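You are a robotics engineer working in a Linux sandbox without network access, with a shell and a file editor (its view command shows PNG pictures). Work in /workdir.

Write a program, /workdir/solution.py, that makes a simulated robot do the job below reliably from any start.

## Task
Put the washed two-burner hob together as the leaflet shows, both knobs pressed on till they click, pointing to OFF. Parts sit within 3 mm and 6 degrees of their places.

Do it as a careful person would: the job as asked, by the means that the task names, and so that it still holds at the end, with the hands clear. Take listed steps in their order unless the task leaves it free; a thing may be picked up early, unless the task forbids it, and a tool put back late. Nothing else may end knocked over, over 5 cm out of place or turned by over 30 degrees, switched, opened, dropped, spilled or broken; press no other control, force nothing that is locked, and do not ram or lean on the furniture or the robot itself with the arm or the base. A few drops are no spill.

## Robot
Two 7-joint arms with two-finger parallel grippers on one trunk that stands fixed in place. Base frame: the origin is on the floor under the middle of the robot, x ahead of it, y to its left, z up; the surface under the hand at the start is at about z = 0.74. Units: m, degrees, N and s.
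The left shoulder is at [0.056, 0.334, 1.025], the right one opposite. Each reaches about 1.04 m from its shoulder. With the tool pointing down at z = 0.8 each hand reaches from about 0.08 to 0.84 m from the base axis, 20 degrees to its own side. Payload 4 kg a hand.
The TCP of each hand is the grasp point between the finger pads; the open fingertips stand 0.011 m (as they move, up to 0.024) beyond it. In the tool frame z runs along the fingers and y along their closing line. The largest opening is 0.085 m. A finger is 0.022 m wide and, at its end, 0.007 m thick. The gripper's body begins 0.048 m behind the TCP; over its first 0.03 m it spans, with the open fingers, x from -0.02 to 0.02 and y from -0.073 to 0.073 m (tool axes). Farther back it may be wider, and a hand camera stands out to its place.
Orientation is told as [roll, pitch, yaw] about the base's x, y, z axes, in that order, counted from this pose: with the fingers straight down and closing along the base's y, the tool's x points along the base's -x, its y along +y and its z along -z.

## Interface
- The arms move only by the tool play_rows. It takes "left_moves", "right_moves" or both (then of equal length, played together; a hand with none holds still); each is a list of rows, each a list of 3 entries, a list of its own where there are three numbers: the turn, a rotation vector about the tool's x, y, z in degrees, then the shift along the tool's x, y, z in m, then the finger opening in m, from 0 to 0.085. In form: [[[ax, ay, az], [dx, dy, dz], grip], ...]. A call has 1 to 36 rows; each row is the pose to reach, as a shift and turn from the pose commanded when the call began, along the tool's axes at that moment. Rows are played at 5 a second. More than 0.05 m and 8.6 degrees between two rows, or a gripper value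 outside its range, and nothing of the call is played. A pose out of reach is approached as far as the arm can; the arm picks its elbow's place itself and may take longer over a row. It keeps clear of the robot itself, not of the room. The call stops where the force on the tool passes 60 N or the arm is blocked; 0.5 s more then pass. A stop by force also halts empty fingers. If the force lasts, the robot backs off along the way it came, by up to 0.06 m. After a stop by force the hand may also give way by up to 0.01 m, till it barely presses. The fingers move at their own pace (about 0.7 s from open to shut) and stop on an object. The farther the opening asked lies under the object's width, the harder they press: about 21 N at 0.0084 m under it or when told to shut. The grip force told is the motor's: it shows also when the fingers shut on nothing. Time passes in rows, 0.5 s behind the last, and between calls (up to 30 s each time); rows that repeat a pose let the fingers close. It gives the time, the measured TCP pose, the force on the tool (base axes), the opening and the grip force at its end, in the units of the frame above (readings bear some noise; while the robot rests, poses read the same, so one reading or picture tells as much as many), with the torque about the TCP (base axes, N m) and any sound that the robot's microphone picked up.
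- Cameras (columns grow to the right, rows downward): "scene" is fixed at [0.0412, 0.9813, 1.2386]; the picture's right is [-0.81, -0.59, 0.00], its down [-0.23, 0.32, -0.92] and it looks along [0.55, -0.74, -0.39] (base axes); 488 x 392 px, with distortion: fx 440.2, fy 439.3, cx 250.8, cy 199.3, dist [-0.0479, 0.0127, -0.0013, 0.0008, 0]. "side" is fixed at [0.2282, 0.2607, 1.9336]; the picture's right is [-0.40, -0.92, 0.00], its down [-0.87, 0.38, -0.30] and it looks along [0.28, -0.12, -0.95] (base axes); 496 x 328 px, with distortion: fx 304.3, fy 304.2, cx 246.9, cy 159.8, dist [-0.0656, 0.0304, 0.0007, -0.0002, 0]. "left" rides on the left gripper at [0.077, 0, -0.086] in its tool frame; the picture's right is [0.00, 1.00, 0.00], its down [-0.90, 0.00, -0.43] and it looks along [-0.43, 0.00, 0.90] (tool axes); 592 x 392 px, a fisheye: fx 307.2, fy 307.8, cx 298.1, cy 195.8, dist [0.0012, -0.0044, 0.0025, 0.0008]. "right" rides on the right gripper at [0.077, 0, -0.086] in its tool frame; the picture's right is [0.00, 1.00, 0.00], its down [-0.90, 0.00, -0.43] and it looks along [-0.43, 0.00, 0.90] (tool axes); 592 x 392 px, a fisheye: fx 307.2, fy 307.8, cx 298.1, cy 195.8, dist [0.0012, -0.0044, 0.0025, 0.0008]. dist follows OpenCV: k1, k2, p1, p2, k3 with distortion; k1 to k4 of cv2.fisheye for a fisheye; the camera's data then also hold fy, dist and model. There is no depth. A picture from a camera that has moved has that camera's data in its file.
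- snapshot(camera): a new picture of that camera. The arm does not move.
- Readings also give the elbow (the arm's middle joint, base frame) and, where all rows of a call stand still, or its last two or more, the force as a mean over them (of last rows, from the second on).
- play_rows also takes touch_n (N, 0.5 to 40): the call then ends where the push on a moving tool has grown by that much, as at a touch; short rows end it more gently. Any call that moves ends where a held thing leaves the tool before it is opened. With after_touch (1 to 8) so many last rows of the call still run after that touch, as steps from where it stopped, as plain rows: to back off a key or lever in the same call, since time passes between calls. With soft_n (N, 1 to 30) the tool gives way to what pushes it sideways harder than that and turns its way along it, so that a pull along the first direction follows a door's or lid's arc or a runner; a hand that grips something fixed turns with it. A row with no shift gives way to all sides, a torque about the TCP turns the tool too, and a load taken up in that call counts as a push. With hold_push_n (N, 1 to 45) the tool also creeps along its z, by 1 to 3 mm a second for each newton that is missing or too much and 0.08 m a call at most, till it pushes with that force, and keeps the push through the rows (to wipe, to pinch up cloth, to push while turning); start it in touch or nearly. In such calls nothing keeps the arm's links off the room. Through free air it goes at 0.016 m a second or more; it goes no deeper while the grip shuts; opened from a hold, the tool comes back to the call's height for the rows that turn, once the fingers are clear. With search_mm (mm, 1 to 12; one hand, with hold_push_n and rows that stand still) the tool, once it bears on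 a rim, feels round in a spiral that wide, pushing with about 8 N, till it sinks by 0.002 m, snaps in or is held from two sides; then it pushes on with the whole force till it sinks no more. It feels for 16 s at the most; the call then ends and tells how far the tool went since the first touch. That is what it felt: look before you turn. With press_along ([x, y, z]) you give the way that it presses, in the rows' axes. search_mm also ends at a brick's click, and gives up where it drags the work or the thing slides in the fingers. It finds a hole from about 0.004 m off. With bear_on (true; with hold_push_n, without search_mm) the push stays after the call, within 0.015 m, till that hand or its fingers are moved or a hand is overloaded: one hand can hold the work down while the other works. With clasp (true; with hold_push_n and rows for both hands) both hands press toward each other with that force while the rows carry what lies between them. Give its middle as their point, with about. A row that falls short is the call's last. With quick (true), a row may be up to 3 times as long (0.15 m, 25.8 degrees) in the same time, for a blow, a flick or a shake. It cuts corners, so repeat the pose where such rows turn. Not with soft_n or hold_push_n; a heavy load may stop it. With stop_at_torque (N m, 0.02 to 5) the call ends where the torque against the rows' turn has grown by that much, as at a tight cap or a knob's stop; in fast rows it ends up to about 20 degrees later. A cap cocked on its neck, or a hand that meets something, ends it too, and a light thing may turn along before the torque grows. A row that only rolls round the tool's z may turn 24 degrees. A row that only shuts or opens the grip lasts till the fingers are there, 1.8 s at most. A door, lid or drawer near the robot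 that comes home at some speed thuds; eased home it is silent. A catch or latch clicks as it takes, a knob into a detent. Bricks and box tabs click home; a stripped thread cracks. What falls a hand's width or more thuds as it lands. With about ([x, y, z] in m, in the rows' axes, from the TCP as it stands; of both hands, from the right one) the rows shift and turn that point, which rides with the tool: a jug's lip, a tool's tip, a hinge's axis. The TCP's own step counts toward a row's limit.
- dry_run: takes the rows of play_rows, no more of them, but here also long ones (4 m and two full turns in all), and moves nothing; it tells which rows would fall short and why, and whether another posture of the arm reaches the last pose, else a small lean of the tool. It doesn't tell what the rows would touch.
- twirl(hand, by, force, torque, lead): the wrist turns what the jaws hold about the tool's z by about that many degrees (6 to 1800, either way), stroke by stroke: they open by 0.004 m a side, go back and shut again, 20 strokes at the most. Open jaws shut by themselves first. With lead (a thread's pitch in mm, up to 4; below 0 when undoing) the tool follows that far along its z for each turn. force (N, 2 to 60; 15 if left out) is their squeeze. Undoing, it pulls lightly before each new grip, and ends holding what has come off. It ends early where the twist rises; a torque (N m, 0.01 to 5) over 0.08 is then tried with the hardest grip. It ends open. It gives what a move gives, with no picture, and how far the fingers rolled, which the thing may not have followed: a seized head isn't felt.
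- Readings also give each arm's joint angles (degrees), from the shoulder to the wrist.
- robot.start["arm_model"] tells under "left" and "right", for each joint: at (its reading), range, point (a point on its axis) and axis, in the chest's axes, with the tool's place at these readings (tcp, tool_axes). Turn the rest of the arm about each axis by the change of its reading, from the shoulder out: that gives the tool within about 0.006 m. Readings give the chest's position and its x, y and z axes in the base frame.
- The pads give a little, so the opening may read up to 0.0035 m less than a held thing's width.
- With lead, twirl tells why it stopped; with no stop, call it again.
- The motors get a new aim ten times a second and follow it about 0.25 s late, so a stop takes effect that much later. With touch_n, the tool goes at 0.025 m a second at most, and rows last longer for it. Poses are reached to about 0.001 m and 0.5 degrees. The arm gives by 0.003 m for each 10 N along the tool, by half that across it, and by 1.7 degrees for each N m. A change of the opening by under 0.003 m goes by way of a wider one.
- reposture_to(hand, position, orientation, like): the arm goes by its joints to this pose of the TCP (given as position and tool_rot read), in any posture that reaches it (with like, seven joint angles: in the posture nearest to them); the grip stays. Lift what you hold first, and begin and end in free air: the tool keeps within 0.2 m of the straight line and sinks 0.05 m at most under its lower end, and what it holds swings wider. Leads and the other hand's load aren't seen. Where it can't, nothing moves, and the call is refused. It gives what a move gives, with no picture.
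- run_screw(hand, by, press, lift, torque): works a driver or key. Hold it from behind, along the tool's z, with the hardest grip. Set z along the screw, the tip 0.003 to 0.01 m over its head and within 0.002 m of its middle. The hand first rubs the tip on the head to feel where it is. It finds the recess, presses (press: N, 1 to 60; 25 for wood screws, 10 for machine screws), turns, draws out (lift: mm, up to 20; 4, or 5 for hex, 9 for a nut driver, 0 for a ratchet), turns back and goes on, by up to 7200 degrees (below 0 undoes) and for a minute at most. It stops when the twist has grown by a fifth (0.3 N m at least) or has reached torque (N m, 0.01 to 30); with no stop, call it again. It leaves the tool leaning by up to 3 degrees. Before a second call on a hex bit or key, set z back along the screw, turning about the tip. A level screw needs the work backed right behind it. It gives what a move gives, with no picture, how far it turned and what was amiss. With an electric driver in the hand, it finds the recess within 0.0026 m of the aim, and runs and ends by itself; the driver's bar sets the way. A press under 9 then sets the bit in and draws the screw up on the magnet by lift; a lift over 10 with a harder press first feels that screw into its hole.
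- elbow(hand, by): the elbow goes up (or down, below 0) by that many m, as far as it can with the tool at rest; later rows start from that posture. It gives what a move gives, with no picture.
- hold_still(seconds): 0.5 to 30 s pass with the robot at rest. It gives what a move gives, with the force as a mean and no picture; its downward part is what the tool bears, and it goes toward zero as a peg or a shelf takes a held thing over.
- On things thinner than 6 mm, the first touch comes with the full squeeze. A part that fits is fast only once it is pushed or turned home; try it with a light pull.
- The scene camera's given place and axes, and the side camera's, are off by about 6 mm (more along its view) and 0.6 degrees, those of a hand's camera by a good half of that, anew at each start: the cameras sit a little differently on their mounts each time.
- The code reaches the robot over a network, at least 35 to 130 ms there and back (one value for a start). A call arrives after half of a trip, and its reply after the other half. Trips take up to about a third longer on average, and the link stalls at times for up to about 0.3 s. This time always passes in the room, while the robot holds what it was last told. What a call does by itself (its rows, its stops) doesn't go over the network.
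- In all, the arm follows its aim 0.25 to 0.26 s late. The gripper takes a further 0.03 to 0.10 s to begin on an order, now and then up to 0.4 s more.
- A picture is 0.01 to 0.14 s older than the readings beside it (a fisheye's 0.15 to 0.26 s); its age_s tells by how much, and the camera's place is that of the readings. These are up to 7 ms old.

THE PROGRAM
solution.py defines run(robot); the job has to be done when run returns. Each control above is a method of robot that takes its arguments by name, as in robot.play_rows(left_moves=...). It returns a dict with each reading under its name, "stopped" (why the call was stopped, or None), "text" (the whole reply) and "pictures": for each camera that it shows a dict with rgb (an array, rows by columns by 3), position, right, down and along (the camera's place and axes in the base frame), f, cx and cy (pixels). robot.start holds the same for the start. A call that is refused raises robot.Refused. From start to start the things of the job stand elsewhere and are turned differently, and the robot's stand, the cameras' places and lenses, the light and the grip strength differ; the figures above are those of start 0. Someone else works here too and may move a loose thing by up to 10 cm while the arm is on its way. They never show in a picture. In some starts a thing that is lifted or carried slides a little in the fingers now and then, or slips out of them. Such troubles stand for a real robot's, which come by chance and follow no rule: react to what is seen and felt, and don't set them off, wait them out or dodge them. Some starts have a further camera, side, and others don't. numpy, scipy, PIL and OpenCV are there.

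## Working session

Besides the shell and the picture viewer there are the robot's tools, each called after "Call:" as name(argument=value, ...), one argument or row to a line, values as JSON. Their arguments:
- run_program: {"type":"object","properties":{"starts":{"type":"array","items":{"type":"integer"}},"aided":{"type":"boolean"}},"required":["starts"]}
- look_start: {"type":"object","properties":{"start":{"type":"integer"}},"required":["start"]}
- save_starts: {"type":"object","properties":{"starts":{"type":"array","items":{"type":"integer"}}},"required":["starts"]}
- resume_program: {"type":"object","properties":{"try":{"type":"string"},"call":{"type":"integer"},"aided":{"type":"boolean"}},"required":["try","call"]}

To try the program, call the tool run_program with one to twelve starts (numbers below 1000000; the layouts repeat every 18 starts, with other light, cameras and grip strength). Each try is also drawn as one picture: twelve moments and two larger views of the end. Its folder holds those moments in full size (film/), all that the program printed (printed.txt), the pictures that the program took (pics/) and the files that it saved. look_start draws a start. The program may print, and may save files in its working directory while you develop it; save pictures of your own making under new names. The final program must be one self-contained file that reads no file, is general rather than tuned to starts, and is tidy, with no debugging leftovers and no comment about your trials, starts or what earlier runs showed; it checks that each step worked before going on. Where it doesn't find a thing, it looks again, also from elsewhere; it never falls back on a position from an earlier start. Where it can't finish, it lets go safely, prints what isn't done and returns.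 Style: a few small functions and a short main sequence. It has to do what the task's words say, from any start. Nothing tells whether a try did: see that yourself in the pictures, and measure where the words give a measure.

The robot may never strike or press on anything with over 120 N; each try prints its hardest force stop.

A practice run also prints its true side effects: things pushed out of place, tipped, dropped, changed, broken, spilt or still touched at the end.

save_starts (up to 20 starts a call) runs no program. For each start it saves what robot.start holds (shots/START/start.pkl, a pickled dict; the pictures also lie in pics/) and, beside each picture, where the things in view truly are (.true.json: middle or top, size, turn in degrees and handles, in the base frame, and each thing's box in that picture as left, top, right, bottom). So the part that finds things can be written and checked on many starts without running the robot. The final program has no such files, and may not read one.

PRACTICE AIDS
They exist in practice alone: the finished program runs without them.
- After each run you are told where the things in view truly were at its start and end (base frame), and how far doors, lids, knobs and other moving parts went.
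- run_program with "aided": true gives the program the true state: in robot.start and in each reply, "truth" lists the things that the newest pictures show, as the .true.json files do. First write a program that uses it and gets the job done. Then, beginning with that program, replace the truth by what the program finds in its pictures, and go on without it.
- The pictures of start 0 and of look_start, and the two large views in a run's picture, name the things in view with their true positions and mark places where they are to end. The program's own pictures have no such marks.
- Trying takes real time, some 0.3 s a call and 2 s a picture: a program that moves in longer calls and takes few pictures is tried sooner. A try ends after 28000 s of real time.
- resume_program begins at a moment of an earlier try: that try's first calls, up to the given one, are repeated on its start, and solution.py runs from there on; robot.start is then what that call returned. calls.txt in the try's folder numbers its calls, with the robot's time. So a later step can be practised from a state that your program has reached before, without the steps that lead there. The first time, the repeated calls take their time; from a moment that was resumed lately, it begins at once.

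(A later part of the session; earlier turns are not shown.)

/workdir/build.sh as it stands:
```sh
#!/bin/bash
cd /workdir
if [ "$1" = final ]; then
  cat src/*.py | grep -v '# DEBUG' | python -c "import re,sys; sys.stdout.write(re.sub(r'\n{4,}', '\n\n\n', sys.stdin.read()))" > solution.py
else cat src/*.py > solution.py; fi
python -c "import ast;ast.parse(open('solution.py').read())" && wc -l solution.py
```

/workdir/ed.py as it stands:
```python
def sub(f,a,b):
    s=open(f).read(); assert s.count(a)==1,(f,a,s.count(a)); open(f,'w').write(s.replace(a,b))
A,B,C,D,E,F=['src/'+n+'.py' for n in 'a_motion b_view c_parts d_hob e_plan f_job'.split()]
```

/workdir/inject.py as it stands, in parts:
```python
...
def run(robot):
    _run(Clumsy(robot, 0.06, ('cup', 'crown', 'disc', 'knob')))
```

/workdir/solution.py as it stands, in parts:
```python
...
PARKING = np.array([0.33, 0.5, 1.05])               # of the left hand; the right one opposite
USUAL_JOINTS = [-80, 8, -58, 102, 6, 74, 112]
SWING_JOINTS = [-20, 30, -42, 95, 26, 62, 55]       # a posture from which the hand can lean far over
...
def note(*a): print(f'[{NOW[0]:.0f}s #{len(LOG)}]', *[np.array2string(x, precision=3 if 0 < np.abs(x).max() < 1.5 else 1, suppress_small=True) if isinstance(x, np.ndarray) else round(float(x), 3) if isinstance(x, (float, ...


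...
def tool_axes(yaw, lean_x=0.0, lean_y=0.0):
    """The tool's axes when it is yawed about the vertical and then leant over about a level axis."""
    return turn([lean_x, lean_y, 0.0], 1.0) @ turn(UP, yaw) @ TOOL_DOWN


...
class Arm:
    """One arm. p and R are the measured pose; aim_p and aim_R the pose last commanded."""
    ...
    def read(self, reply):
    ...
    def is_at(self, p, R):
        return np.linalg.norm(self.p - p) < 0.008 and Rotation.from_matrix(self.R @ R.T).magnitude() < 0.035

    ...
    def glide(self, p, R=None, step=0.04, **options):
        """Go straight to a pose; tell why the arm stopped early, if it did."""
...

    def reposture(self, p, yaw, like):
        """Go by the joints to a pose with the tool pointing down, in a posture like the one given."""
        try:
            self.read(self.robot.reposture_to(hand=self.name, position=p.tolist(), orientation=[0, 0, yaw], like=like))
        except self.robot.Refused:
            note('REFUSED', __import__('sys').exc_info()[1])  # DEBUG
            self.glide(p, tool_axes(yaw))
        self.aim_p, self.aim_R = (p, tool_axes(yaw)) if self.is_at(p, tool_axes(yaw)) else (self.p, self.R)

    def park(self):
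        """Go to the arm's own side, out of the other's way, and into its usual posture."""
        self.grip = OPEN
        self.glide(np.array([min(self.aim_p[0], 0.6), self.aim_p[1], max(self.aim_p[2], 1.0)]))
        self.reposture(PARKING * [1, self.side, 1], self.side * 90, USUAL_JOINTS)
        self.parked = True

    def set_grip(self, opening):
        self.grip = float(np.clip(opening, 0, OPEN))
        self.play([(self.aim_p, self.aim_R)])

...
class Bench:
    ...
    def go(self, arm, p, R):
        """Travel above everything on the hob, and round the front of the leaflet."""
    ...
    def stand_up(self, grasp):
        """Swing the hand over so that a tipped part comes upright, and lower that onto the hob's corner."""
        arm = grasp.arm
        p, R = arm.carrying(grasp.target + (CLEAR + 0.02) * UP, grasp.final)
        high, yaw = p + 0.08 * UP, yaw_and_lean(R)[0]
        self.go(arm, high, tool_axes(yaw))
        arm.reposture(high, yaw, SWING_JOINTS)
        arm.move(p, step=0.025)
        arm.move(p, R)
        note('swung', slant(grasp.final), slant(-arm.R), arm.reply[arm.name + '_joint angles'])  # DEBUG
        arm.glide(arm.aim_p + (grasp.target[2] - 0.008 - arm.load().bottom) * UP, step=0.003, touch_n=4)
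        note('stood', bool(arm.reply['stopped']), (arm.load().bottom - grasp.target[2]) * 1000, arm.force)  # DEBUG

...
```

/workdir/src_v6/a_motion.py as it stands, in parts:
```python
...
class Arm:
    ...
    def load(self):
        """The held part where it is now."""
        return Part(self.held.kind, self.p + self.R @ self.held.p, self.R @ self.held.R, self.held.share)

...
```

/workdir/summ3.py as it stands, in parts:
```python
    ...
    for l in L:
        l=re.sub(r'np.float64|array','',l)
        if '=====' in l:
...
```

Call:
resume_program(
  try="032_start4",
  call=111,
  aided=true,
)

```text
start 4: the program ran to its end; ended at 571 s after 182 calls; force stops 0; side effects: none; picture: runs/034_start4/film.png
truly, at the start (base frame, m): big burner cup middle [0.354, 0.185, 0.758], turned -162.0 degrees; spill dish middle [0.509, 0.355, 0.746], turned -98.0 degrees; big flame crown middle [0.366, -0.171, 0.748], turned -87.0 degrees; big burner disc middle [0.359, 0.369, 0.747], turned -84.0 degrees; pot rest middle [0.729, 0.41, 0.763], turned -129.0 degrees; small burner cup middle [0.343, -0.29, 0.758], turned 1.0 degrees; spill dish middle [0.501, -0.411, 0.746], turned -88.0 degrees; small flame crown middle [0.355, 0.101, 0.748], turned -102.0 degrees; small burner disc middle [0.369, -0.435, 0.747], turned 41.0 degrees; pot rest middle [0.77, -0.444, 0.763], turned 84.0 degrees; control knob middle [0.347, 0.027, 0.751], turned 50.0 degrees; control knob middle [0.377, -0.036, 0.751], turned -57.0 degrees; two-burner hob middle [0.571, -0.027, 0.779], turned -90.0 degrees
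truly, at the end (base frame, m): big burner cup middle [0.591, 0.107, 0.794], turned -162.0 degrees; spill dish middle [0.509, 0.355, 0.746], turned -98.0 degrees; big flame crown middle [0.366, -0.171, 0.748], turned -87.0 degrees; big burner disc middle [0.359, 0.369, 0.747], turned -84.0 degrees; pot rest middle [0.729, 0.41, 0.763], turned -129.0 degrees; small burner cup middle [0.591, -0.163, 0.794], turned -69.0 degrees; spill dish middle [0.501, -0.411, 0.746], turned -88.0 degrees; small flame crown middle [0.355, 0.101, 0.748], turned -102.0 degrees; small burner disc middle [0.369, -0.435, 0.747], turned 41.0 degrees; pot rest middle [0.77, -0.444, 0.763], turned 84.0 degrees; control knob middle [0.347, 0.027, 0.751], turned 50.0 degrees; control knob middle [0.377, -0.036, 0.751], turned -57.0 degrees
```

```bash
cd /workdir && python summ3.py 034; sed 's/np.float64//g;s/array//g' runs/034_start4/notes.txt | grep -v "suspect\|check\|again" | cut -c1-130 | head -36
```

```text
## 034_start4 564s #35 
     right small cup: s Y70 Y70 g swing65 s n73 Y70 Y70 g swing2 s Y0 Y0 g c
[271s #12] cal right [ 2.8  1.7 -2.9 -0.6  0.1 -0.1] [590.4 -26.9 806.2] -0.007 1 0.842
[304s #16] cal left [ 0.6 -0.6 -2.2 -0.4  0.5  0.1] [589.7 -27.9 805.1] -0.008 1 0.686
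[304s #16] seen 10 [(0.86, 'dish'), (0.88, 'rest'), (0.88, 'rest')]
[304s #16] ===== right small cup
[346s #17] search [ 0.59  -0.163  0.805] 20 [] [([0.552, -0.162], [0.762, 0.829], 140.0, 71)]
[374s #20] look right [ 0.556 -0.178  0.79 ] [('small cup', 0.63, 0, 70)]
[379s #21] near [-0.045 -0.576  0.633] 0.661
[382s #21] down False [-0.748  0.282 -0.634] lean 24.0 twist 199.948 cost 53.232
[383s #21] grip 35.5 26.0
[394s #21] swung 65.271 7.976 [-3.2, 32.0, -39.1, 101.2, 30.3, 61.3, 48.2]
[399s #21] stood True 0.945 [-0.4  0.   0.4]
[409s #22] search [ 0.475 -0.206  0.805] 20 [] [([0.45, -0.207], [0.789, 0.862], -103.0, 71)]
[456s #26] look left [ 0.466 -0.208  0.82 ] [('small cup', 0.67, 0, 70), ('big crown', 0.86, 107, 0)]
[462s #27] near [-0.692 -1.357 -0.71 ] 0.795
[465s #27] down False [-0.589  0.128 -1.163] lean 0.0 twist 51.454 cost 0.535
[467s #27] grip 47.7 26.0
[478s #27] swung 1.668 72.305 [-48.8, 79.8, -71.0, 93.5, -0.1, 59.0, 101.8]
[485s #27] stood True 2.929 [ 0.3 -0.3 -0.1]
[497s #28] search [0.475 0.152 0.805] 20 [] [([0.475, 0.153], [0.806, 0.843], -41.0, 0)]
[532s #31] look right [0.474 0.152 0.805] [('small cup', 0.87, 1, 0), ('knob', 0.99, 178, 0)]
[538s #32] near [-0.183  0.017  0.285] 0.772
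[542s #32] down False [ 0.821 -0.074 -1.231] lean 0.466 twist 52.229 cost 0.357
[544s #32] grip 48.0 26.7
[550s #33] in hand [-0.266  0.284  0.204] [ 0.403 -0.07   0.001] 0.706 w 48.0
[553s #34] in hand [ 0.235 -0.32  -0.228] [-0.083 -0.097 -0.001] 0.771 w 48.0
[556s #34] above [-0.1 -0.9 15.5]
[559s #34] seat True [-0.223 -0.504  0.553] [ 0.7  0.6 -0.5]
```

```bash
cd /workdir && ./build.sh && sed "s/0.06, ('cup', 'crown', 'disc', 'knob')/0.045, ('cup', 'dish', 'crown', 'disc', 'rest', 'knob')/" inject.py >> solution.py
```

```text
1272 solution.py
```

Call:
run_program(
  starts=[1,2,3,5,6,12],
  aided=true,
)

```text
start 1: the program ran to its end; ended at 1265 s after 847 calls; force stops 0; side effects: none; picture: runs/035_start1/film.png
truly, at the start (base frame, m): big burner cup middle [0.436, 0.263, 0.758], turned 152.0 degrees; spill dish middle [0.615, 0.354, 0.746], turned -69.0 degrees; big flame crown middle [0.463, -0.13, 0.748], turned -110.0 degrees; big burner disc middle [0.464, 0.374, 0.747], turned -11.0 degrees; pot rest middle [0.835, 0.395, 0.763], turned -104.0 degrees; small burner cup middle [0.46, -0.267, 0.758], turned -69.0 degrees; spill dish middle [0.601, -0.417, 0.746], turned -94.0 degrees; small flame crown middle [0.44, 0.171, 0.748], turned -27.0 degrees; small burner disc middle [0.473, -0.345, 0.747], turned 7.0 degrees; pot rest middle [0.838, -0.486, 0.763], turned -16.0 degrees; control knob middle [0.491, 0.059, 0.751], turned 93.0 degrees; control knob middle [0.463, -0.033, 0.751], turned -140.0 degrees; two-burner hob middle [0.671, -0.027, 0.779], turned -90.0 degrees
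truly, at the end (base frame, m): big burner cup middle [0.691, 0.108, 0.794], turned 168.0 degrees; spill dish middle [0.691, 0.108, 0.802], turned -79.0 degrees; big flame crown middle [0.691, 0.108, 0.815], turned -84.0 degrees; big burner disc middle [0.691, 0.108, 0.826], turned 144.0 degrees; pot rest middle [0.69, 0.108, 0.824], turned -89.0 degrees; small burner cup middle [0.691, -0.163, 0.794], turned -72.0 degrees; spill dish middle [0.691, -0.163, 0.802], turned -71.0 degrees; small flame crown middle [0.69, -0.163, 0.815], turned -67.0 degrees; small burner disc middle [0.691, -0.163, 0.826], turned 11.0 degrees; pot rest middle [0.691, -0.163, 0.824], turned 0.0 degrees; control knob middle [0.557, 0.023, 0.819], turned -90.0 degrees; control knob middle [0.557, -0.077, 0.819], turned -90.0 degrees

start 2: the program ran to its end; ended at 2331 s after 1356 calls; force stops 0; side effects: none; picture: runs/035_start2/film.png
truly, at the start (base frame, m): big burner cup middle [0.421, 0.312, 0.758], turned -75.0 degrees; spill dish middle [0.56, 0.514, 0.746], turned 72.0 degrees; big flame crown middle [0.399, -0.05, 0.748], turned -82.0 degrees; big burner disc middle [0.381, 0.408, 0.747], turned -59.0 degrees; pot rest middle [0.783, 0.463, 0.763], turned -81.0 degrees; small burner cup middle [0.371, -0.169, 0.758], turned 13.0 degrees; spill dish middle [0.535, -0.326, 0.746], turned -90.0 degrees; small flame crown middle [0.403, 0.165, 0.748], turned -93.0 degrees; small burner disc middle [0.4, -0.267, 0.747], turned -130.0 degrees; pot rest middle [0.745, -0.351, 0.763], turned 47.0 degrees; control knob middle [0.376, 0.039, 0.751], turned 101.0 degrees; control knob middle [0.436, 0.039, 0.751], turned 30.0 degrees; two-burner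 hob middle [0.621, 0.073, 0.779], turned -90.0 degrees
truly, at the end (base frame, m): big burner cup middle [0.641, 0.208, 0.794], turned -90.0 degrees; spill dish middle [0.642, 0.208, 0.802], turned 42.0 degrees; big flame crown middle [0.641, 0.208, 0.815], turned -52.0 degrees; big burner disc middle [0.641, 0.209, 0.826], turned -80.0 degrees; pot rest middle [0.641, 0.208, 0.824], turned -90.0 degrees; small burner cup middle [0.641, -0.062, 0.794], turned 15.0 degrees; spill dish middle [0.641, -0.062, 0.802], turned -56.0 degrees; small flame crown middle [0.641, -0.061, 0.815], turned 78.0 degrees; small burner disc middle [0.64, -0.061, 0.826], turned -115.0 degrees; pot rest middle [0.641, -0.062, 0.824], turned 90.0 degrees; control knob middle [0.507, 0.123, 0.819], turned -90.0 degrees; control knob middle [0.534, 0.208, 0.822], turned -9.0 degrees
Stopped: the right knob could not be seated
Not done: right knob

start 3: the program ran to its end; ended at 1138 s after 408 calls; force stops 0; side effects: hob2 crown big on the floor; picture: runs/035_start3/film.png
truly, at the start (base frame, m): big burner cup middle [0.464, 0.269, 0.758], turned -167.0 degrees; spill dish middle [0.662, 0.514, 0.746], turned -78.0 degrees; big flame crown middle [0.472, 0.018, 0.748], turned -83.0 degrees; big burner disc middle [0.433, 0.438, 0.747], turned -103.0 degrees; pot rest middle [0.915, 0.52, 0.763], turned -164.0 degrees; small burner cup middle [0.452, -0.094, 0.758], turned 66.0 degrees; spill dish middle [0.589, -0.309, 0.746], turned -89.0 degrees; small flame crown middle [0.455, 0.524, 0.748], turned 114.0 degrees; small burner disc middle [0.454, -0.177, 0.747], turned 100.0 degrees; pot rest middle [0.805, -0.279, 0.763], turned 10.0 degrees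; control knob middle [0.46, 0.096, 0.751], turned 109.0 degrees; control knob middle [0.482, 0.167, 0.751], turned -110.0 degrees; two-burner hob middle [0.671, 0.122, 0.779], turned -90.0 degrees
truly, at the end (base frame, m): big burner cup middle [0.691, 0.257, 0.794], turned 167.0 degrees; spill dish middle [0.691, 0.258, 0.802], turned -101.0 degrees; big flame crown middle [0.425, 0.16, 0.008], turned 103.0 degrees; big burner disc middle [0.433, 0.438, 0.747], turned -103.0 degrees; pot rest middle [0.915, 0.52, 0.763], turned -164.0 degrees; small burner cup middle [0.691, -0.013, 0.794], turned 67.0 degrees; spill dish middle [0.692, -0.013, 0.802], turned -65.0 degrees; small flame crown middle [0.455, 0.524, 0.748], turned 114.0 degrees; small burner disc middle [0.454, -0.177, 0.747], turned 100.0 degrees; pot rest middle [0.805, -0.279, 0.763], turned 10.0 degrees; control knob middle [0.463, 0.104, 0.751], turned 95.0 degrees; control knob middle [0.482, 0.167, 0.751], turned -110.0 degrees
Stopped: no big crown was found
Not done: left crown, right crown, left disc, right disc, left rest, right rest, left knob, right knob

start 5: the program ran to its end; ended at 1493 s after 925 calls; force stops 0; side effects: none; picture: runs/035_start5/film.png
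truly, at the start (base frame, m): big burner cup middle [0.406, 0.264, 0.758], turned -92.0 degrees; spill dish middle [0.57, 0.586, 0.746], turned -71.0 degrees; big flame crown middle [0.414, 0.013, 0.748], turned -99.0 degrees; big burner disc middle [0.496, 0.422, 0.747], turned -92.0 degrees; pot rest middle [0.821, 0.501, 0.763], turned -108.0 degrees; small burner cup middle [0.388, -0.127, 0.758], turned -162.0 degrees; spill dish middle [0.521, -0.234, 0.746], turned -90.0 degrees; small flame crown middle [0.38, 0.488, 0.748], turned 123.0 degrees; small burner disc middle [0.392, -0.293, 0.747], turned -67.0 degrees; pot rest middle [0.781, -0.277, 0.763], turned -30.0 degrees; control knob middle [0.42, 0.187, 0.751], turned 26.0 degrees; control knob middle [0.424, 0.089, 0.751], turned -173.0 degrees; two-burner hob middle [0.621, 0.123, 0.779], turned -90.0 degrees
truly, at the end (base frame, m): big burner cup middle [0.641, 0.257, 0.794], turned -93.0 degrees; spill dish middle [0.641, 0.258, 0.802], turned -87.0 degrees; big flame crown middle [0.642, 0.257, 0.815], turned -70.0 degrees; big burner disc middle [0.642, 0.258, 0.826], turned -107.0 degrees; pot rest middle [0.641, 0.258, 0.824], turned -90.0 degrees; small burner cup middle [0.641, -0.012, 0.794], turned -162.0 degrees; spill dish middle [0.642, -0.012, 0.802], turned -63.0 degrees; small flame crown middle [0.641, -0.012, 0.815], turned 64.0 degrees; small burner disc middle [0.641, -0.012, 0.826], turned 81.0 degrees; pot rest middle [0.641, -0.013, 0.824], turned 0.0 degrees; control knob middle [0.507, 0.173, 0.819], turned -91.0 degrees; control knob middle [0.507, 0.073, 0.819], turned -90.0 degrees

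start 6: the program ran to its end; ended at 1835 s after 898 calls; force stops 0; side effects: none; picture: runs/035_start6/film.png
truly, at the start (base frame, m): big burner cup middle [0.349, 0.272, 0.758], turned -95.0 degrees; spill dish middle [0.445, 0.492, 0.746], turned 66.0 degrees; big flame crown middle [0.372, -0.036, 0.748], turned 168.0 degrees; big burner disc middle [0.707, 0.386, 0.747], turned 8.0 degrees; pot rest middle [0.663, 0.53, 0.763], turned -13.0 degrees; small burner cup middle [0.361, -0.118, 0.758], turned 85.0 degrees; spill dish middle [0.525, -0.376, 0.746], turned -76.0 degrees; small flame crown middle [0.329, 0.173, 0.748], turned -29.0 degrees; small burner disc middle [0.374, -0.241, 0.747], turned 26.0 degrees; pot rest middle [0.734, -0.373, 0.763], turned 19.0 degrees; control knob middle [0.361, 0.101, 0.751], turned -20.0 degrees; control knob middle [0.377, 0.044, 0.751], turned -94.0 degrees; two-burner hob middle [0.571, 0.073, 0.779], turned -90.0 degrees
truly, at the end (base frame, m): big burner cup middle [0.591, 0.207, 0.794], turned -89.0 degrees; spill dish middle [0.592, 0.208, 0.802], turned 49.0 degrees; big flame crown middle [0.591, 0.207, 0.815], turned 141.0 degrees; big burner disc middle [0.591, 0.206, 0.826], turned -7.0 degrees; pot rest middle [0.591, 0.207, 0.824], turned 0.0 degrees; small burner cup middle [0.591, -0.062, 0.794], turned 126.0 degrees; spill dish middle [0.591, -0.062, 0.802], turned -41.0 degrees; small flame crown middle [0.591, -0.063, 0.815], turned -64.0 degrees; small burner disc middle [0.591, -0.063, 0.826], turned 41.0 degrees; pot rest middle [0.591, -0.063, 0.824], turned 0.0 degrees; control knob middle [0.457, 0.123, 0.819], turned -90.0 degrees; control knob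 middle [0.457, 0.023, 0.819], turned -90.0 degrees

start 12: the program ran to its end; ended at 1035 s after 702 calls; force stops 0; side effects: hob2 dish big was dropped, not set down; hob2 rest big was dropped, not set down; hob2 crown small was dropped, not set down; picture: runs/035_start12/film.png
truly, at the start (base frame, m): big burner cup middle [0.427, 0.233, 0.758], turned -92.0 degrees; spill dish middle [0.521, 0.494, 0.746], turned 21.0 degrees; big flame crown middle [0.401, -0.102, 0.748], turned -88.0 degrees; big burner disc middle [0.464, 0.329, 0.747], turned 62.0 degrees; pot rest middle [0.744, 0.399, 0.763], turned -111.0 degrees; small burner cup middle [0.386, -0.186, 0.758], turned 10.0 degrees; spill dish middle [0.547, -0.358, 0.746], turned -125.0 degrees; small flame crown middle [0.392, 0.153, 0.748], turned -170.0 degrees; small burner disc middle [0.396, -0.326, 0.747], turned 92.0 degrees; pot rest middle [0.801, -0.358, 0.763], turned 51.0 degrees; control knob middle [0.403, 0.049, 0.751], turned -89.0 degrees; control knob middle [0.393, -0.018, 0.751], turned 53.0 degrees; two-burner hob middle [0.621, 0.022, 0.779], turned -90.0 degrees
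truly, at the end (base frame, m): big burner cup middle [0.641, 0.157, 0.794], turned -93.0 degrees; spill dish middle [0.641, 0.159, 0.802], turned -12.0 degrees; big flame crown middle [0.64, 0.156, 0.815], turned -59.0 degrees; big burner disc middle [0.64, 0.156, 0.826], turned 50.0 degrees; pot rest middle [0.642, 0.158, 0.824], turned -90.0 degrees; small burner cup middle [0.641, -0.113, 0.794], turned 11.0 degrees; spill dish middle [0.641, -0.113, 0.802], turned -79.0 degrees; small flame crown middle [0.641, -0.113, 0.815], turned 164.0 degrees; small burner disc middle [0.641, -0.113, 0.826], turned 108.0 degrees; pot rest middle [0.641, -0.112, 0.824], turned 90.0 degrees; control knob middle [0.507, 0.072, 0.819], turned -90.0 degrees; control knob middle [0.507, -0.028, 0.819], turned -89.0 degrees
```

```bash
cd /workdir; python summ3.py 035 | cut -c1-230
```

```text
## 035_start1 1259s #131 
     left big cup: g INJ0 drop s g c
     left dish: moved s g INJ0 drop s Y0 Y0 g c
     right dish: g INJ0 drop s g c
     left big crown: g drop s g c
     left big disc: g INJ180 drop s Y173 Y178 g swing60 s Y2 Y1 g drop s Y1 Y1 g c
     right small disc: g INJ0 drop s g c
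     left rest: g INJ0 drop s g c
     right rest: g INJ0 drop s g c
     left knob: g INJ0 drop s g c
     inspect right small disc: c c
## 035_start12 1029s #111 
     left big cup: g INJ25 drop c c c g push c
     left dish: g INJ0 drop s g c c
     right dish: g INJ0 drop s Y1 Y0 g c
     right small crown: g INJ0 drop s g c
     left rest: g INJ0 drop s g c
     right knob: g INJ0 drop s g c
     inspect left big disc: c c
## 035_start2 2322s #235 Stopped: the right knob could not be seated
     right small cup: g INJ71 drop s Y71 Y71 g swing1 s Y0 Y0 g c
     right dish: g INJ25 drop s Y25 Y25 g c
     right small crown: g INJ0 drop s Y2 Y1 g swing54 s n31 n26 n58 s n11 n13 n172 n162 s s n3 n7 n179 n69 s s Y7 Y7 g swing58 s Y2 Y1 g c
     left big disc: g INJ0 drop s Y2 Y2 g c
     left knob: g INJ0, 180 drop c c c s Y0 Y0 g c
     right knob: s Y73 n73 n100 n30 n68 n119 n119 s n69 n75 Y157 Y175 s n63 n93 n160 s n89 n88 Y88 n89 Y160 n159 n78 n78 s n177 n93 Y62 n62 s n103 n78 n77 Y167 Y166 g INJ0, 180 drop s Y178 Y176 g reach s Y77 n77 n89 Y90 Y90 g reac
## 035_start3 1111s #74 Stopped: no big crown was found
     left big cup: moved s g c
     right small cup: g push c
     right dish: g drop s g c
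     left big crown: g INJ180 drop s s s s s s s n91 n84 s s s s s s s s s s s s s n15 s s s s
## 035_start5 1488s #154 
     right small disc: g INJ180 drop s Y177 Y178 g swing58 s Y1 Y1 g c
     left rest: g INJ0 drop c
     right rest: g INJ0 drop s g c
     left knob: g INJ0 drop s g push c
     right knob: g INJ0, 180 drop c c c s Y176 Y177 moved s Y177 Y178 moved s Y177 Y177 g swing61 s n17 n80 Y103 n101 Y89 Y89 g swing9 s Y0 Y0 g c
     inspect right rest: c c c
     inspect right small disc: c c
## 035_start6 1829s #154 
     left big cup: g INJ0 drop s Y0 Y0 g c
     right small cup: moved s g INJ0 drop c c c g c
     left big crown: g INJ90 drop s n91 s Y90 n90 s s s s n68 s s s s s s Y90 n89 s s s s s n25 s s s s Y90 n89 s Y90 Y89 g swing9 s Y0 Y1 g c
     right small crown: g INJ0 drop s Y3 Y0 g c
     right rest: g INJ0 drop s g c
     left knob: g INJ0 drop c c c g c
     inspect right small disc: c c
     inspect left big disc: c c
```

```bash
cd /workdir && f(){ sed 's/np.float64//g;s/array//g' runs/035_start$1/notes.txt | grep -A$3 "===== $2" | cut -c1-200; }; f 2 "right small crown" 22 | tail -14; echo; f 2 "right knob" 400 | grep "TROUBLE\|look\|swung\|REFUSED\|resync\|INJECT\|grip\|down" | head -44
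```

```text
[635s #62] search [0.506 0.068 0.804] 20 [] [([0.48, 0.093], [0.806, 0.823], -104.0, 0)]
[640s #63] suspect [0.48  0.092 0.806] 0.006 0.819 [([0.48, 0.093], [0.806, 0.823], -104.0, 0)]
[640s #63]   again [0.48  0.092 0.807] 1.945 0.681 True
[648s #64] suspect [0.48  0.092 0.807] 1.945 0.681 [([0.48, 0.093], [0.806, 0.823], -104.0, 0)]
[648s #64]   again [0.48  0.093 0.806] 1.374 0.76 True
[652s #65] look right [0.48  0.093 0.806] [('small crown', 0.55, 2, 174), ('knob', 0.87, 69, 0)]
[667s #66] near [-0.733  1.214  0.206] 0.5
[670s #66] down False [-0.768  0.183  1.338] lean 40.0 twist 85.233 cost 27.087
[672s #66] grip 47.7 25.2
[684s #66] swung 53.666 79.904 [-39.5, 93.3, -76.8, 79.0, 5.7, 64.6, 100.6]
[689s #66] stood True 2.017 [ 0.7 -0.3  0.9]
[703s #67] search [ 0.527 -0.108  0.804] 20 [] [([0.53, -0.118], [0.806, 0.823], 169.0, 180)]
[709s #68] suspect [ 0.527 -0.119  0.807] 0.02 0.621 [([0.53, -0.118], [0.806, 0.823], 169.0, 180)]
[709s #68]   again [ 0.534 -0.119  0.809] 30.909 0.469 False

[1471s #147] look left [0.455 0.013 0.763] []
[1689s #172] look left [0.456 0.013 0.765] [('knob', 0.57, 0, 166)]
[1700s #173] down False [ 0.075  0.478 -0.243] lean 40.0 twist 48.283 cost 37.271
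[1701s #173] grip 32.2 24.8
[1704s #173] INJECT [0.445 0.012 0.967] [('control knob', [0.507, 0.123, 0.819], 0.808, 0), ('control knob', [0.447, 0.052, 0.751], 0.74, 180)]
[1709s #173] resync left [ 0.424 -1.017  0.   ] [-0.166  0.077  0.046]
[1709s #173] TROUBLE the left arm did not get to [0.444 0.013 0.968]: stopped: the held thing left the tool; the commanded pose is now the measured one [0.445 0.012 0.967]
[1765s #177] look left [0.447 0.052 0.763] [('knob', 0.73, 0, 176)]
[1775s #178] down False [-0.025 -0.472  0.102] lean 40.0 twist 39.244 cost 34.261
[1776s #178] grip 32.8 24.5
[1783s #178] REFUSED it found no way there; nothing moved
[1788s #178] resync left [-0.341 -1.138 -0.174] [17.4  0.3  0.2]
[1788s #178] TROUBLE the left arm did not get to [0.528 0.259 0.884]: out of reach [0.527 0.258 0.884]
[1791s #178] resync left [ 71.5 168.7   1.2] [-73.4  57.6  50. ]
[1792s #178] resync left [ 2.2  0.7 89.2] [0.206 0.437 0.093]
[1794s #178] resync left [ 3.6 -1.  90.3] [ 0.486  0.809 -0.004]
[1795s #178] resync left [ 5.4 -0.9 87. ] [0.637 1.189 0.106]
[1796s #178] resync left [ 7.2 -2.2 88.1] [0.9 1.6 0.1]
[1797s #178] resync left [ 7.9 -3.6 93.6] [1.3 2.2 0. ]
[1858s #185] look left [0.535 0.213 0.821] [('knob', 0.69, 0, 90)]
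[1867s #186] down False [-0.2  0.6  2.1] lean 0.0 twist 96.46 cost 0.838
[1868s #186] grip 32.2 24.8
[1872s #186] REFUSED it found no way there; nothing moved
[1877s #186] resync left [-0.7 -2.2  0.3] [19.2  0.2 -0. ]
[1877s #186] TROUBLE the left arm did not get to [0.527 0.265 0.896]: out of reach [0.527 0.263 0.896]
[1936s #193] look left [0.536 0.213 0.82 ] [('knob', 0.68, 0, 89)]
[1944s #194] down False [-0.24  0.52  0.44] lean 24.0 twist 97.172 cost 2.426
[1946s #194] grip 31.6 24.5
[1951s #194] REFUSED it found no way there; nothing moved
[1956s #194] resync left [-1.7 -0.3 -0.2] [ 3.4 -0.3  0.3]
[1956s #194] TROUBLE the left arm did not get to [0.528 0.269 0.895]: out of reach [0.526 0.269 0.895]
[2025s #201] look left [0.537 0.214 0.82 ] [('knob', 0.67, 0, 89)]
[2034s #202] down True [-0.1  0.4  4.1] lean 0.0 twist 127.249 cost 6.944
[2034s #202] TROUBLE the fingers met something on the way down to the knob [0.538 0.201 0.838]
[2100s #210] look left [0.538 0.215 0.822] [('knob', 0.6, 0, 94)]
[2110s #211] down False [ 0.415  0.529 -0.354] lean 0.0 twist 70.112 cost 7.843
[2111s #211] grip 37.8 25.1
[2115s #211] REFUSED it found no way there; nothing moved
[2120s #211] resync left [ 0.8 -2.9 -0.7] [13.8 -0.1  0. ]
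[2120s #211] TROUBLE the left arm did not get to [0.532 0.262 0.893]: out of reach [0.533 0.259 0.893]
[2189s #219] look left [0.536 0.217 0.82 ] [('knob', 0.7, 0, 89)]
[2198s #220] down True [ 1.4 -0.2  4.7] lean 24.0 twist 126.524 cost 8.755
[2198s #220] TROUBLE the fingers met something on the way down to the knob [0.538 0.203 0.841]
[2254s #228] look left [0.536 0.217 0.821] [('knob', 0.69, 0, 89)]
```

```bash
cd /workdir && python - <<'EOF'
import pickle,numpy as np
np.set_printoptions(precision=3,suppress=True,linewidth=200)
E=pickle.load(open('runs/035_start2/err.pkl','rb'))
for e in E:
    if 1775<e[1]<1789 or 1867<e[1]<1878: print(e[0],e[1],e[4],e[7])
EOF
grep -h swung runs/02[78]*/notes.txt runs/03*/notes.txt | cut -d']' -f2- | cut -c1-90; python - <<'EOF'
import pickle
s=pickle.load(open('/workdir/shots/0/start.pkl','rb'))
print(s['arm_model']['left']['range'])
EOF
```

```text
left 1775.1 [0.44  0.052 0.765] [-97.3, -53.6, -139.2, 126.4, -16.4, -12.6, 132.5]
left 1776.3 [0.44  0.052 0.765] [-97.2, -53.6, -139.2, 126.4, -16.4, -12.6, 132.5]
left 1778.2 [0.441 0.051 0.885] [-85.7, -39.0, -122.2, 123.4, -9.4, 6.8, 135.2]
left 1779.7 [0.44  0.05  0.965] [-76.1, -31.8, -110.2, 117.6, -3.3, 20.8, 134.9]
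left 1783.3 [0.528 0.258 0.966] [-137.9, -38.3, -117.4, 86.1, -34.3, 76.9, 112.5]
left 1784.3 [0.528 0.258 0.966] [-137.8, -38.2, -117.4, 86.2, -34.2, 76.8, 112.6]
left 1785.7 [0.527 0.259 0.883] [-139.8, -43.5, -122.0, 93.8, -39.7, 65.8, 117.2]
left 1788.5 [0.527 0.258 0.884] [-175.4, -64.7, -124.8, 92.9, -80.3, 117.6, 161.8]
left 1867.9 [0.532 0.198 0.835] [-143.7, -42.9, -141.4, 94.0, -32.0, 54.4, 113.8]
left 1869.1 [0.532 0.199 0.894] [-142.8, -38.0, -139.6, 90.2, -27.3, 61.9, 110.1]
left 1870.6 [0.532 0.198 0.977] [-141.7, -32.8, -137.1, 82.2, -23.0, 73.7, 106.2]
left 1871.8 [0.526 0.266 0.976] [-146.2, -31.2, -133.4, 86.3, -23.6, 72.5, 104.6]
left 1872.8 [0.526 0.266 0.976] [-146.1, -31.2, -133.4, 86.3, -23.6, 72.5, 104.5]
left 1874.2 [0.527 0.265 0.896] [-147.7, -36.7, -136.3, 93.7, -28.5, 61.1, 108.6]
left 1877.2 [0.527 0.263 0.896] [-175.5, -62.9, -124.0, 93.2, -79.3, 117.5, 161.3]
 swung 9.699 80.903 [-61.0, 81.9, -60.0, 83.5, -17.9, 61.7, 117.7]
 swung 41.617 79.037 [-57.8, 83.3, -65.9, 89.1, -8.8, 59.3, 110.4]
 swung 2.2 63.303 [-55.9, 67.5, -61.4, 91.9, -8.5, 57.8, 106.9]
 swung 9.647 80.901 [-60.7, 81.7, -59.4, 82.8, -18.1, 62.8, 117.9]
 swung 15.052 63.902 [-64.9, 76.3, -69.9, 90.5, 5.1, 60.2, 98.3]
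 swung 60.157 79.911 [-45.3, 83.2, -57.5, 75.2, -16.8, 68.7, 117.9]
 swung 1.969 72.103 [-51.6, 76.7, -65.3, 87.8, -7.2, 61.5, 107.9]
 swung 57.731 79.732 [-25.5, 98.4, -85.7, 70.7, 14.8, 66.7, 92.2]
 swung 57.929 79.741 [-46.1, 90.4, -72.4, 81.8, 1.1, 64.6, 105.5]
 swung 70.395 23.705 [-15.2, 43.6, -28.2, 79.5, -5.5, 59.5, 91.3]
 swung 1.655 72.3 [-42.6, 70.4, -49.7, 78.7, -24.3, 68.0, 118.1]
 swung 72.161 40.303 [-17.8, 67.5, -73.3, 79.0, 25.1, 62.7, 74.3]
 swung 1.745 72.509 [-71.8, 76.2, -65.4, 91.0, -7.4, 60.5, 107.7]
 swung 28.249 24.6 [17.3, 41.6, -31.6, 82.3, 41.0, 80.5, 41.3]
 swung 59.821 80.012 [-65.7, 90.8, -71.5, 94.8, 3.6, 60.3, 106.0]
 swung 9.65 80.906 [-58.7, 87.3, -68.6, 84.6, -4.0, 66.3, 108.7]
 swung 65.271 7.976 [-3.2, 32.0, -39.1, 101.2, 30.3, 61.3, 48.2]
 swung 1.668 72.305 [-48.8, 79.8, -71.0, 93.5, -0.1, 59.0, 101.8]
 swung 60.026 80.203 [-40.1, 86.8, -63.7, 72.4, -10.5, 68.1, 111.6]
 swung 1.424 72.201 [-58.3, 76.0, -64.5, 89.5, -8.2, 60.9, 108.6]
 swung 53.666 79.904 [-39.5, 93.3, -76.8, 79.0, 5.7, 64.6, 100.6]
 swung 58.353 79.806 [-40.1, 94.2, -78.0, 79.5, 7.4, 64.0, 98.7]
 swung 57.565 79.5 [-32.5, 97.5, -83.4, 74.1, 13.4, 67.0, 94.7]
 swung 61.365 80.214 [-32.0, 98.1, -84.7, 73.9, 14.0, 67.4, 96.8]
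 swung 8.863 81.068 [-28.7, 91.0, -73.9, 68.8, -0.1, 73.2, 102.3]
 swung 9.24 81.217 [-65.3, 88.3, -69.5, 96.1, -1.4, 59.4, 109.3]
[[-175.0, 175.0], [-126.0, 126.0], [-175.0, 175.0], [2.0, 145.0], [-175.0, 175.0], [-117.0, 117.0], [-175.0, 175.0]]
```

```bash
cd /workdir && cat > e8.py <<'EOF'
exec(open('ed.py').read())
s=open(A).read()
a=s.index("    def reposture"); b=s.index("    def set_grip")
s=s[:a]+'''    def reposture(self, p, yaw, like):
        """Go by the joints to a pose with the tool pointing down, in a posture like the one given, if there is a way."""
        try:
            self.read(self.robot.reposture_to(hand=self.name, position=p.tolist(), orientation=[0, 0, yaw], like=like))
        except self.robot.Refused:
            note('REFUSED', __import__('sys').exc_info()[1])  # DEBUG
            return False
        self.aim_p, self.aim_R = (p, tool_axes(yaw)) if self.is_at(p, tool_axes(yaw)) else (self.p, self.R)
        return True

    def park(self):
        """Go to the arm's own side, out of the other's way, and into its usual posture."""
        p, yaw = PARKING * [1, self.side, 1], self.side * 90
        self.glide(np.array([min(self.aim_p[0], 0.6), self.aim_p[1], max(self.aim_p[2], 1.0)]))
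        if not self.reposture(p, yaw, USUAL_JOINTS):
            self.glide(p, tool_axes(yaw))
        self.parked = True

'''+s[b:]
s=s.replace("Go by the joints to a pose with the tool pointing down, in a posture like the one given, if there is a way.","Go by the joints to a pose with the tool down, in a posture like the one given. Tells whether it could.")
open(A,'w').write(s)
sub(F,'''        self.go(arm, high, tool_axes(yaw))
        arm.reposture(high, yaw, SWING_JOINTS)
''','''        self.go(arm, high, tool_axes(yaw))
        if not arm.reposture(high, yaw, SWING_JOINTS):
            arm.park()
            self.go(arm, high, tool_axes(yaw))
            arm.reposture(high, yaw, SWING_JOINTS)
''')
EOF
python e8.py && ./build.sh && cat >> solution.py <<'EOF'
STEPS = [('cup','right')]
_rp, _n = Arm.reposture, [0]
def _fake(self, p, yaw, like):
    if like is SWING_JOINTS:
        _n[0] += 1
        if _n[0] % 2: note('FAKE refusal'); return False
    return _rp(self, p, yaw, like)
Arm.reposture = _fake
EOF
```

```text
1277 solution.py
```

Call:
resume_program(
  try="032_start4",
  call=111,
  aided=true,
)

```text
start 4: the program ran to its end; ended at 603 s after 188 calls; force stops 0; side effects: none; picture: runs/036_start4/film.png
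truly, at the start (base frame, m): big burner cup middle [0.354, 0.185, 0.758], turned -162.0 degrees; spill dish middle [0.509, 0.355, 0.746], turned -98.0 degrees; big flame crown middle [0.366, -0.171, 0.748], turned -87.0 degrees; big burner disc middle [0.359, 0.369, 0.747], turned -84.0 degrees; pot rest middle [0.729, 0.41, 0.763], turned -129.0 degrees; small burner cup middle [0.343, -0.29, 0.758], turned 1.0 degrees; spill dish middle [0.501, -0.411, 0.746], turned -88.0 degrees; small flame crown middle [0.355, 0.101, 0.748], turned -102.0 degrees; small burner disc middle [0.369, -0.435, 0.747], turned 41.0 degrees; pot rest middle [0.77, -0.444, 0.763], turned 84.0 degrees; control knob middle [0.347, 0.027, 0.751], turned 50.0 degrees; control knob middle [0.377, -0.036, 0.751], turned -57.0 degrees; two-burner hob middle [0.571, -0.027, 0.779], turned -90.0 degrees
truly, at the end (base frame, m): big burner cup middle [0.591, 0.107, 0.794], turned -162.0 degrees; spill dish middle [0.509, 0.355, 0.746], turned -98.0 degrees; big flame crown middle [0.366, -0.171, 0.748], turned -87.0 degrees; big burner disc middle [0.359, 0.369, 0.747], turned -84.0 degrees; pot rest middle [0.729, 0.41, 0.763], turned -129.0 degrees; small burner cup middle [0.591, -0.163, 0.794], turned -69.0 degrees; spill dish middle [0.501, -0.411, 0.746], turned -88.0 degrees; small flame crown middle [0.355, 0.101, 0.748], turned -102.0 degrees; small burner disc middle [0.369, -0.435, 0.747], turned 41.0 degrees; pot rest middle [0.77, -0.444, 0.763], turned 84.0 degrees; control knob middle [0.347, 0.027, 0.751], turned 50.0 degrees; control knob middle [0.377, -0.036, 0.751], turned -57.0 degrees
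```

```bash
cd /workdir && python summ3.py 036; grep "FAKE\|swung\|REFUSED" runs/036_start4/notes.txt
```

```text
## 036_start4 597s #35 
     right small cup: s Y70 Y70 g swing65 s n178 Y69 Y69 g swing3 s Y1 Y1 g push c
[398s #21] FAKE refusal
[410s #21] swung 65.437 8.139 [-4.1, 31.9, -40.4, 101.4, 31.1, 61.6, 47.7]
[496s #27] FAKE refusal
[509s #27] swung 2.933 73.1 [-48.9, 80.6, -71.3, 93.2, 0.0, 59.3, 102.4]
```

```bash
cd /workdir && rm -rf src_v7 && cp -r src src_v7 && ./build.sh final && awk 'length>120{print FILENAME": "FNR": "length}' solution.py; grep -n -i "note(\|LOG\b\|TAG\|ERR\b\|TRUTH\|debug\|pickle\|open(\|\.reply\|\.force" solution.py; python - <<'EOF'
import ast,re,builtins,symtable
s=open('/workdir/solution.py').read(); t=ast.parse(s)
names=[n.name for n in ast.walk(t) if isinstance(n,(ast.FunctionDef,ast.ClassDef))]+[x.id for n in t.body if isinstance(n,ast.Assign) for x in n.targets]
print('unused',[n for n in names if len(re.findall(r'\b'+n+r'\b',s))<2])
g={}; exec(s,g)
def walk(st):
    for y in st.get_symbols():
        if y.is_global() and y.is_referenced() and y.get_name() not in g and not hasattr(builtins,y.get_name()): print('undefined',y.get_name())
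    for c in st.get_children(): walk(c)
walk(symtable.symtable(s,'s','exec'))
EOF
```

```text
1229 solution.py
501:    tones = np.log(ring_colours(view, p, R, kind.radius - 0.0045, z, 144).mean(1) + 15)
522:    plain = np.percentile(np.nan_to_num(np.abs(np.diff(np.log(face.mean(2) + 15), 2, axis=0))).max(0), 75) < 0.19
unused ['run']
undefined a
undefined z
undefined facing
undefined kind
undefined family
undefined side
```

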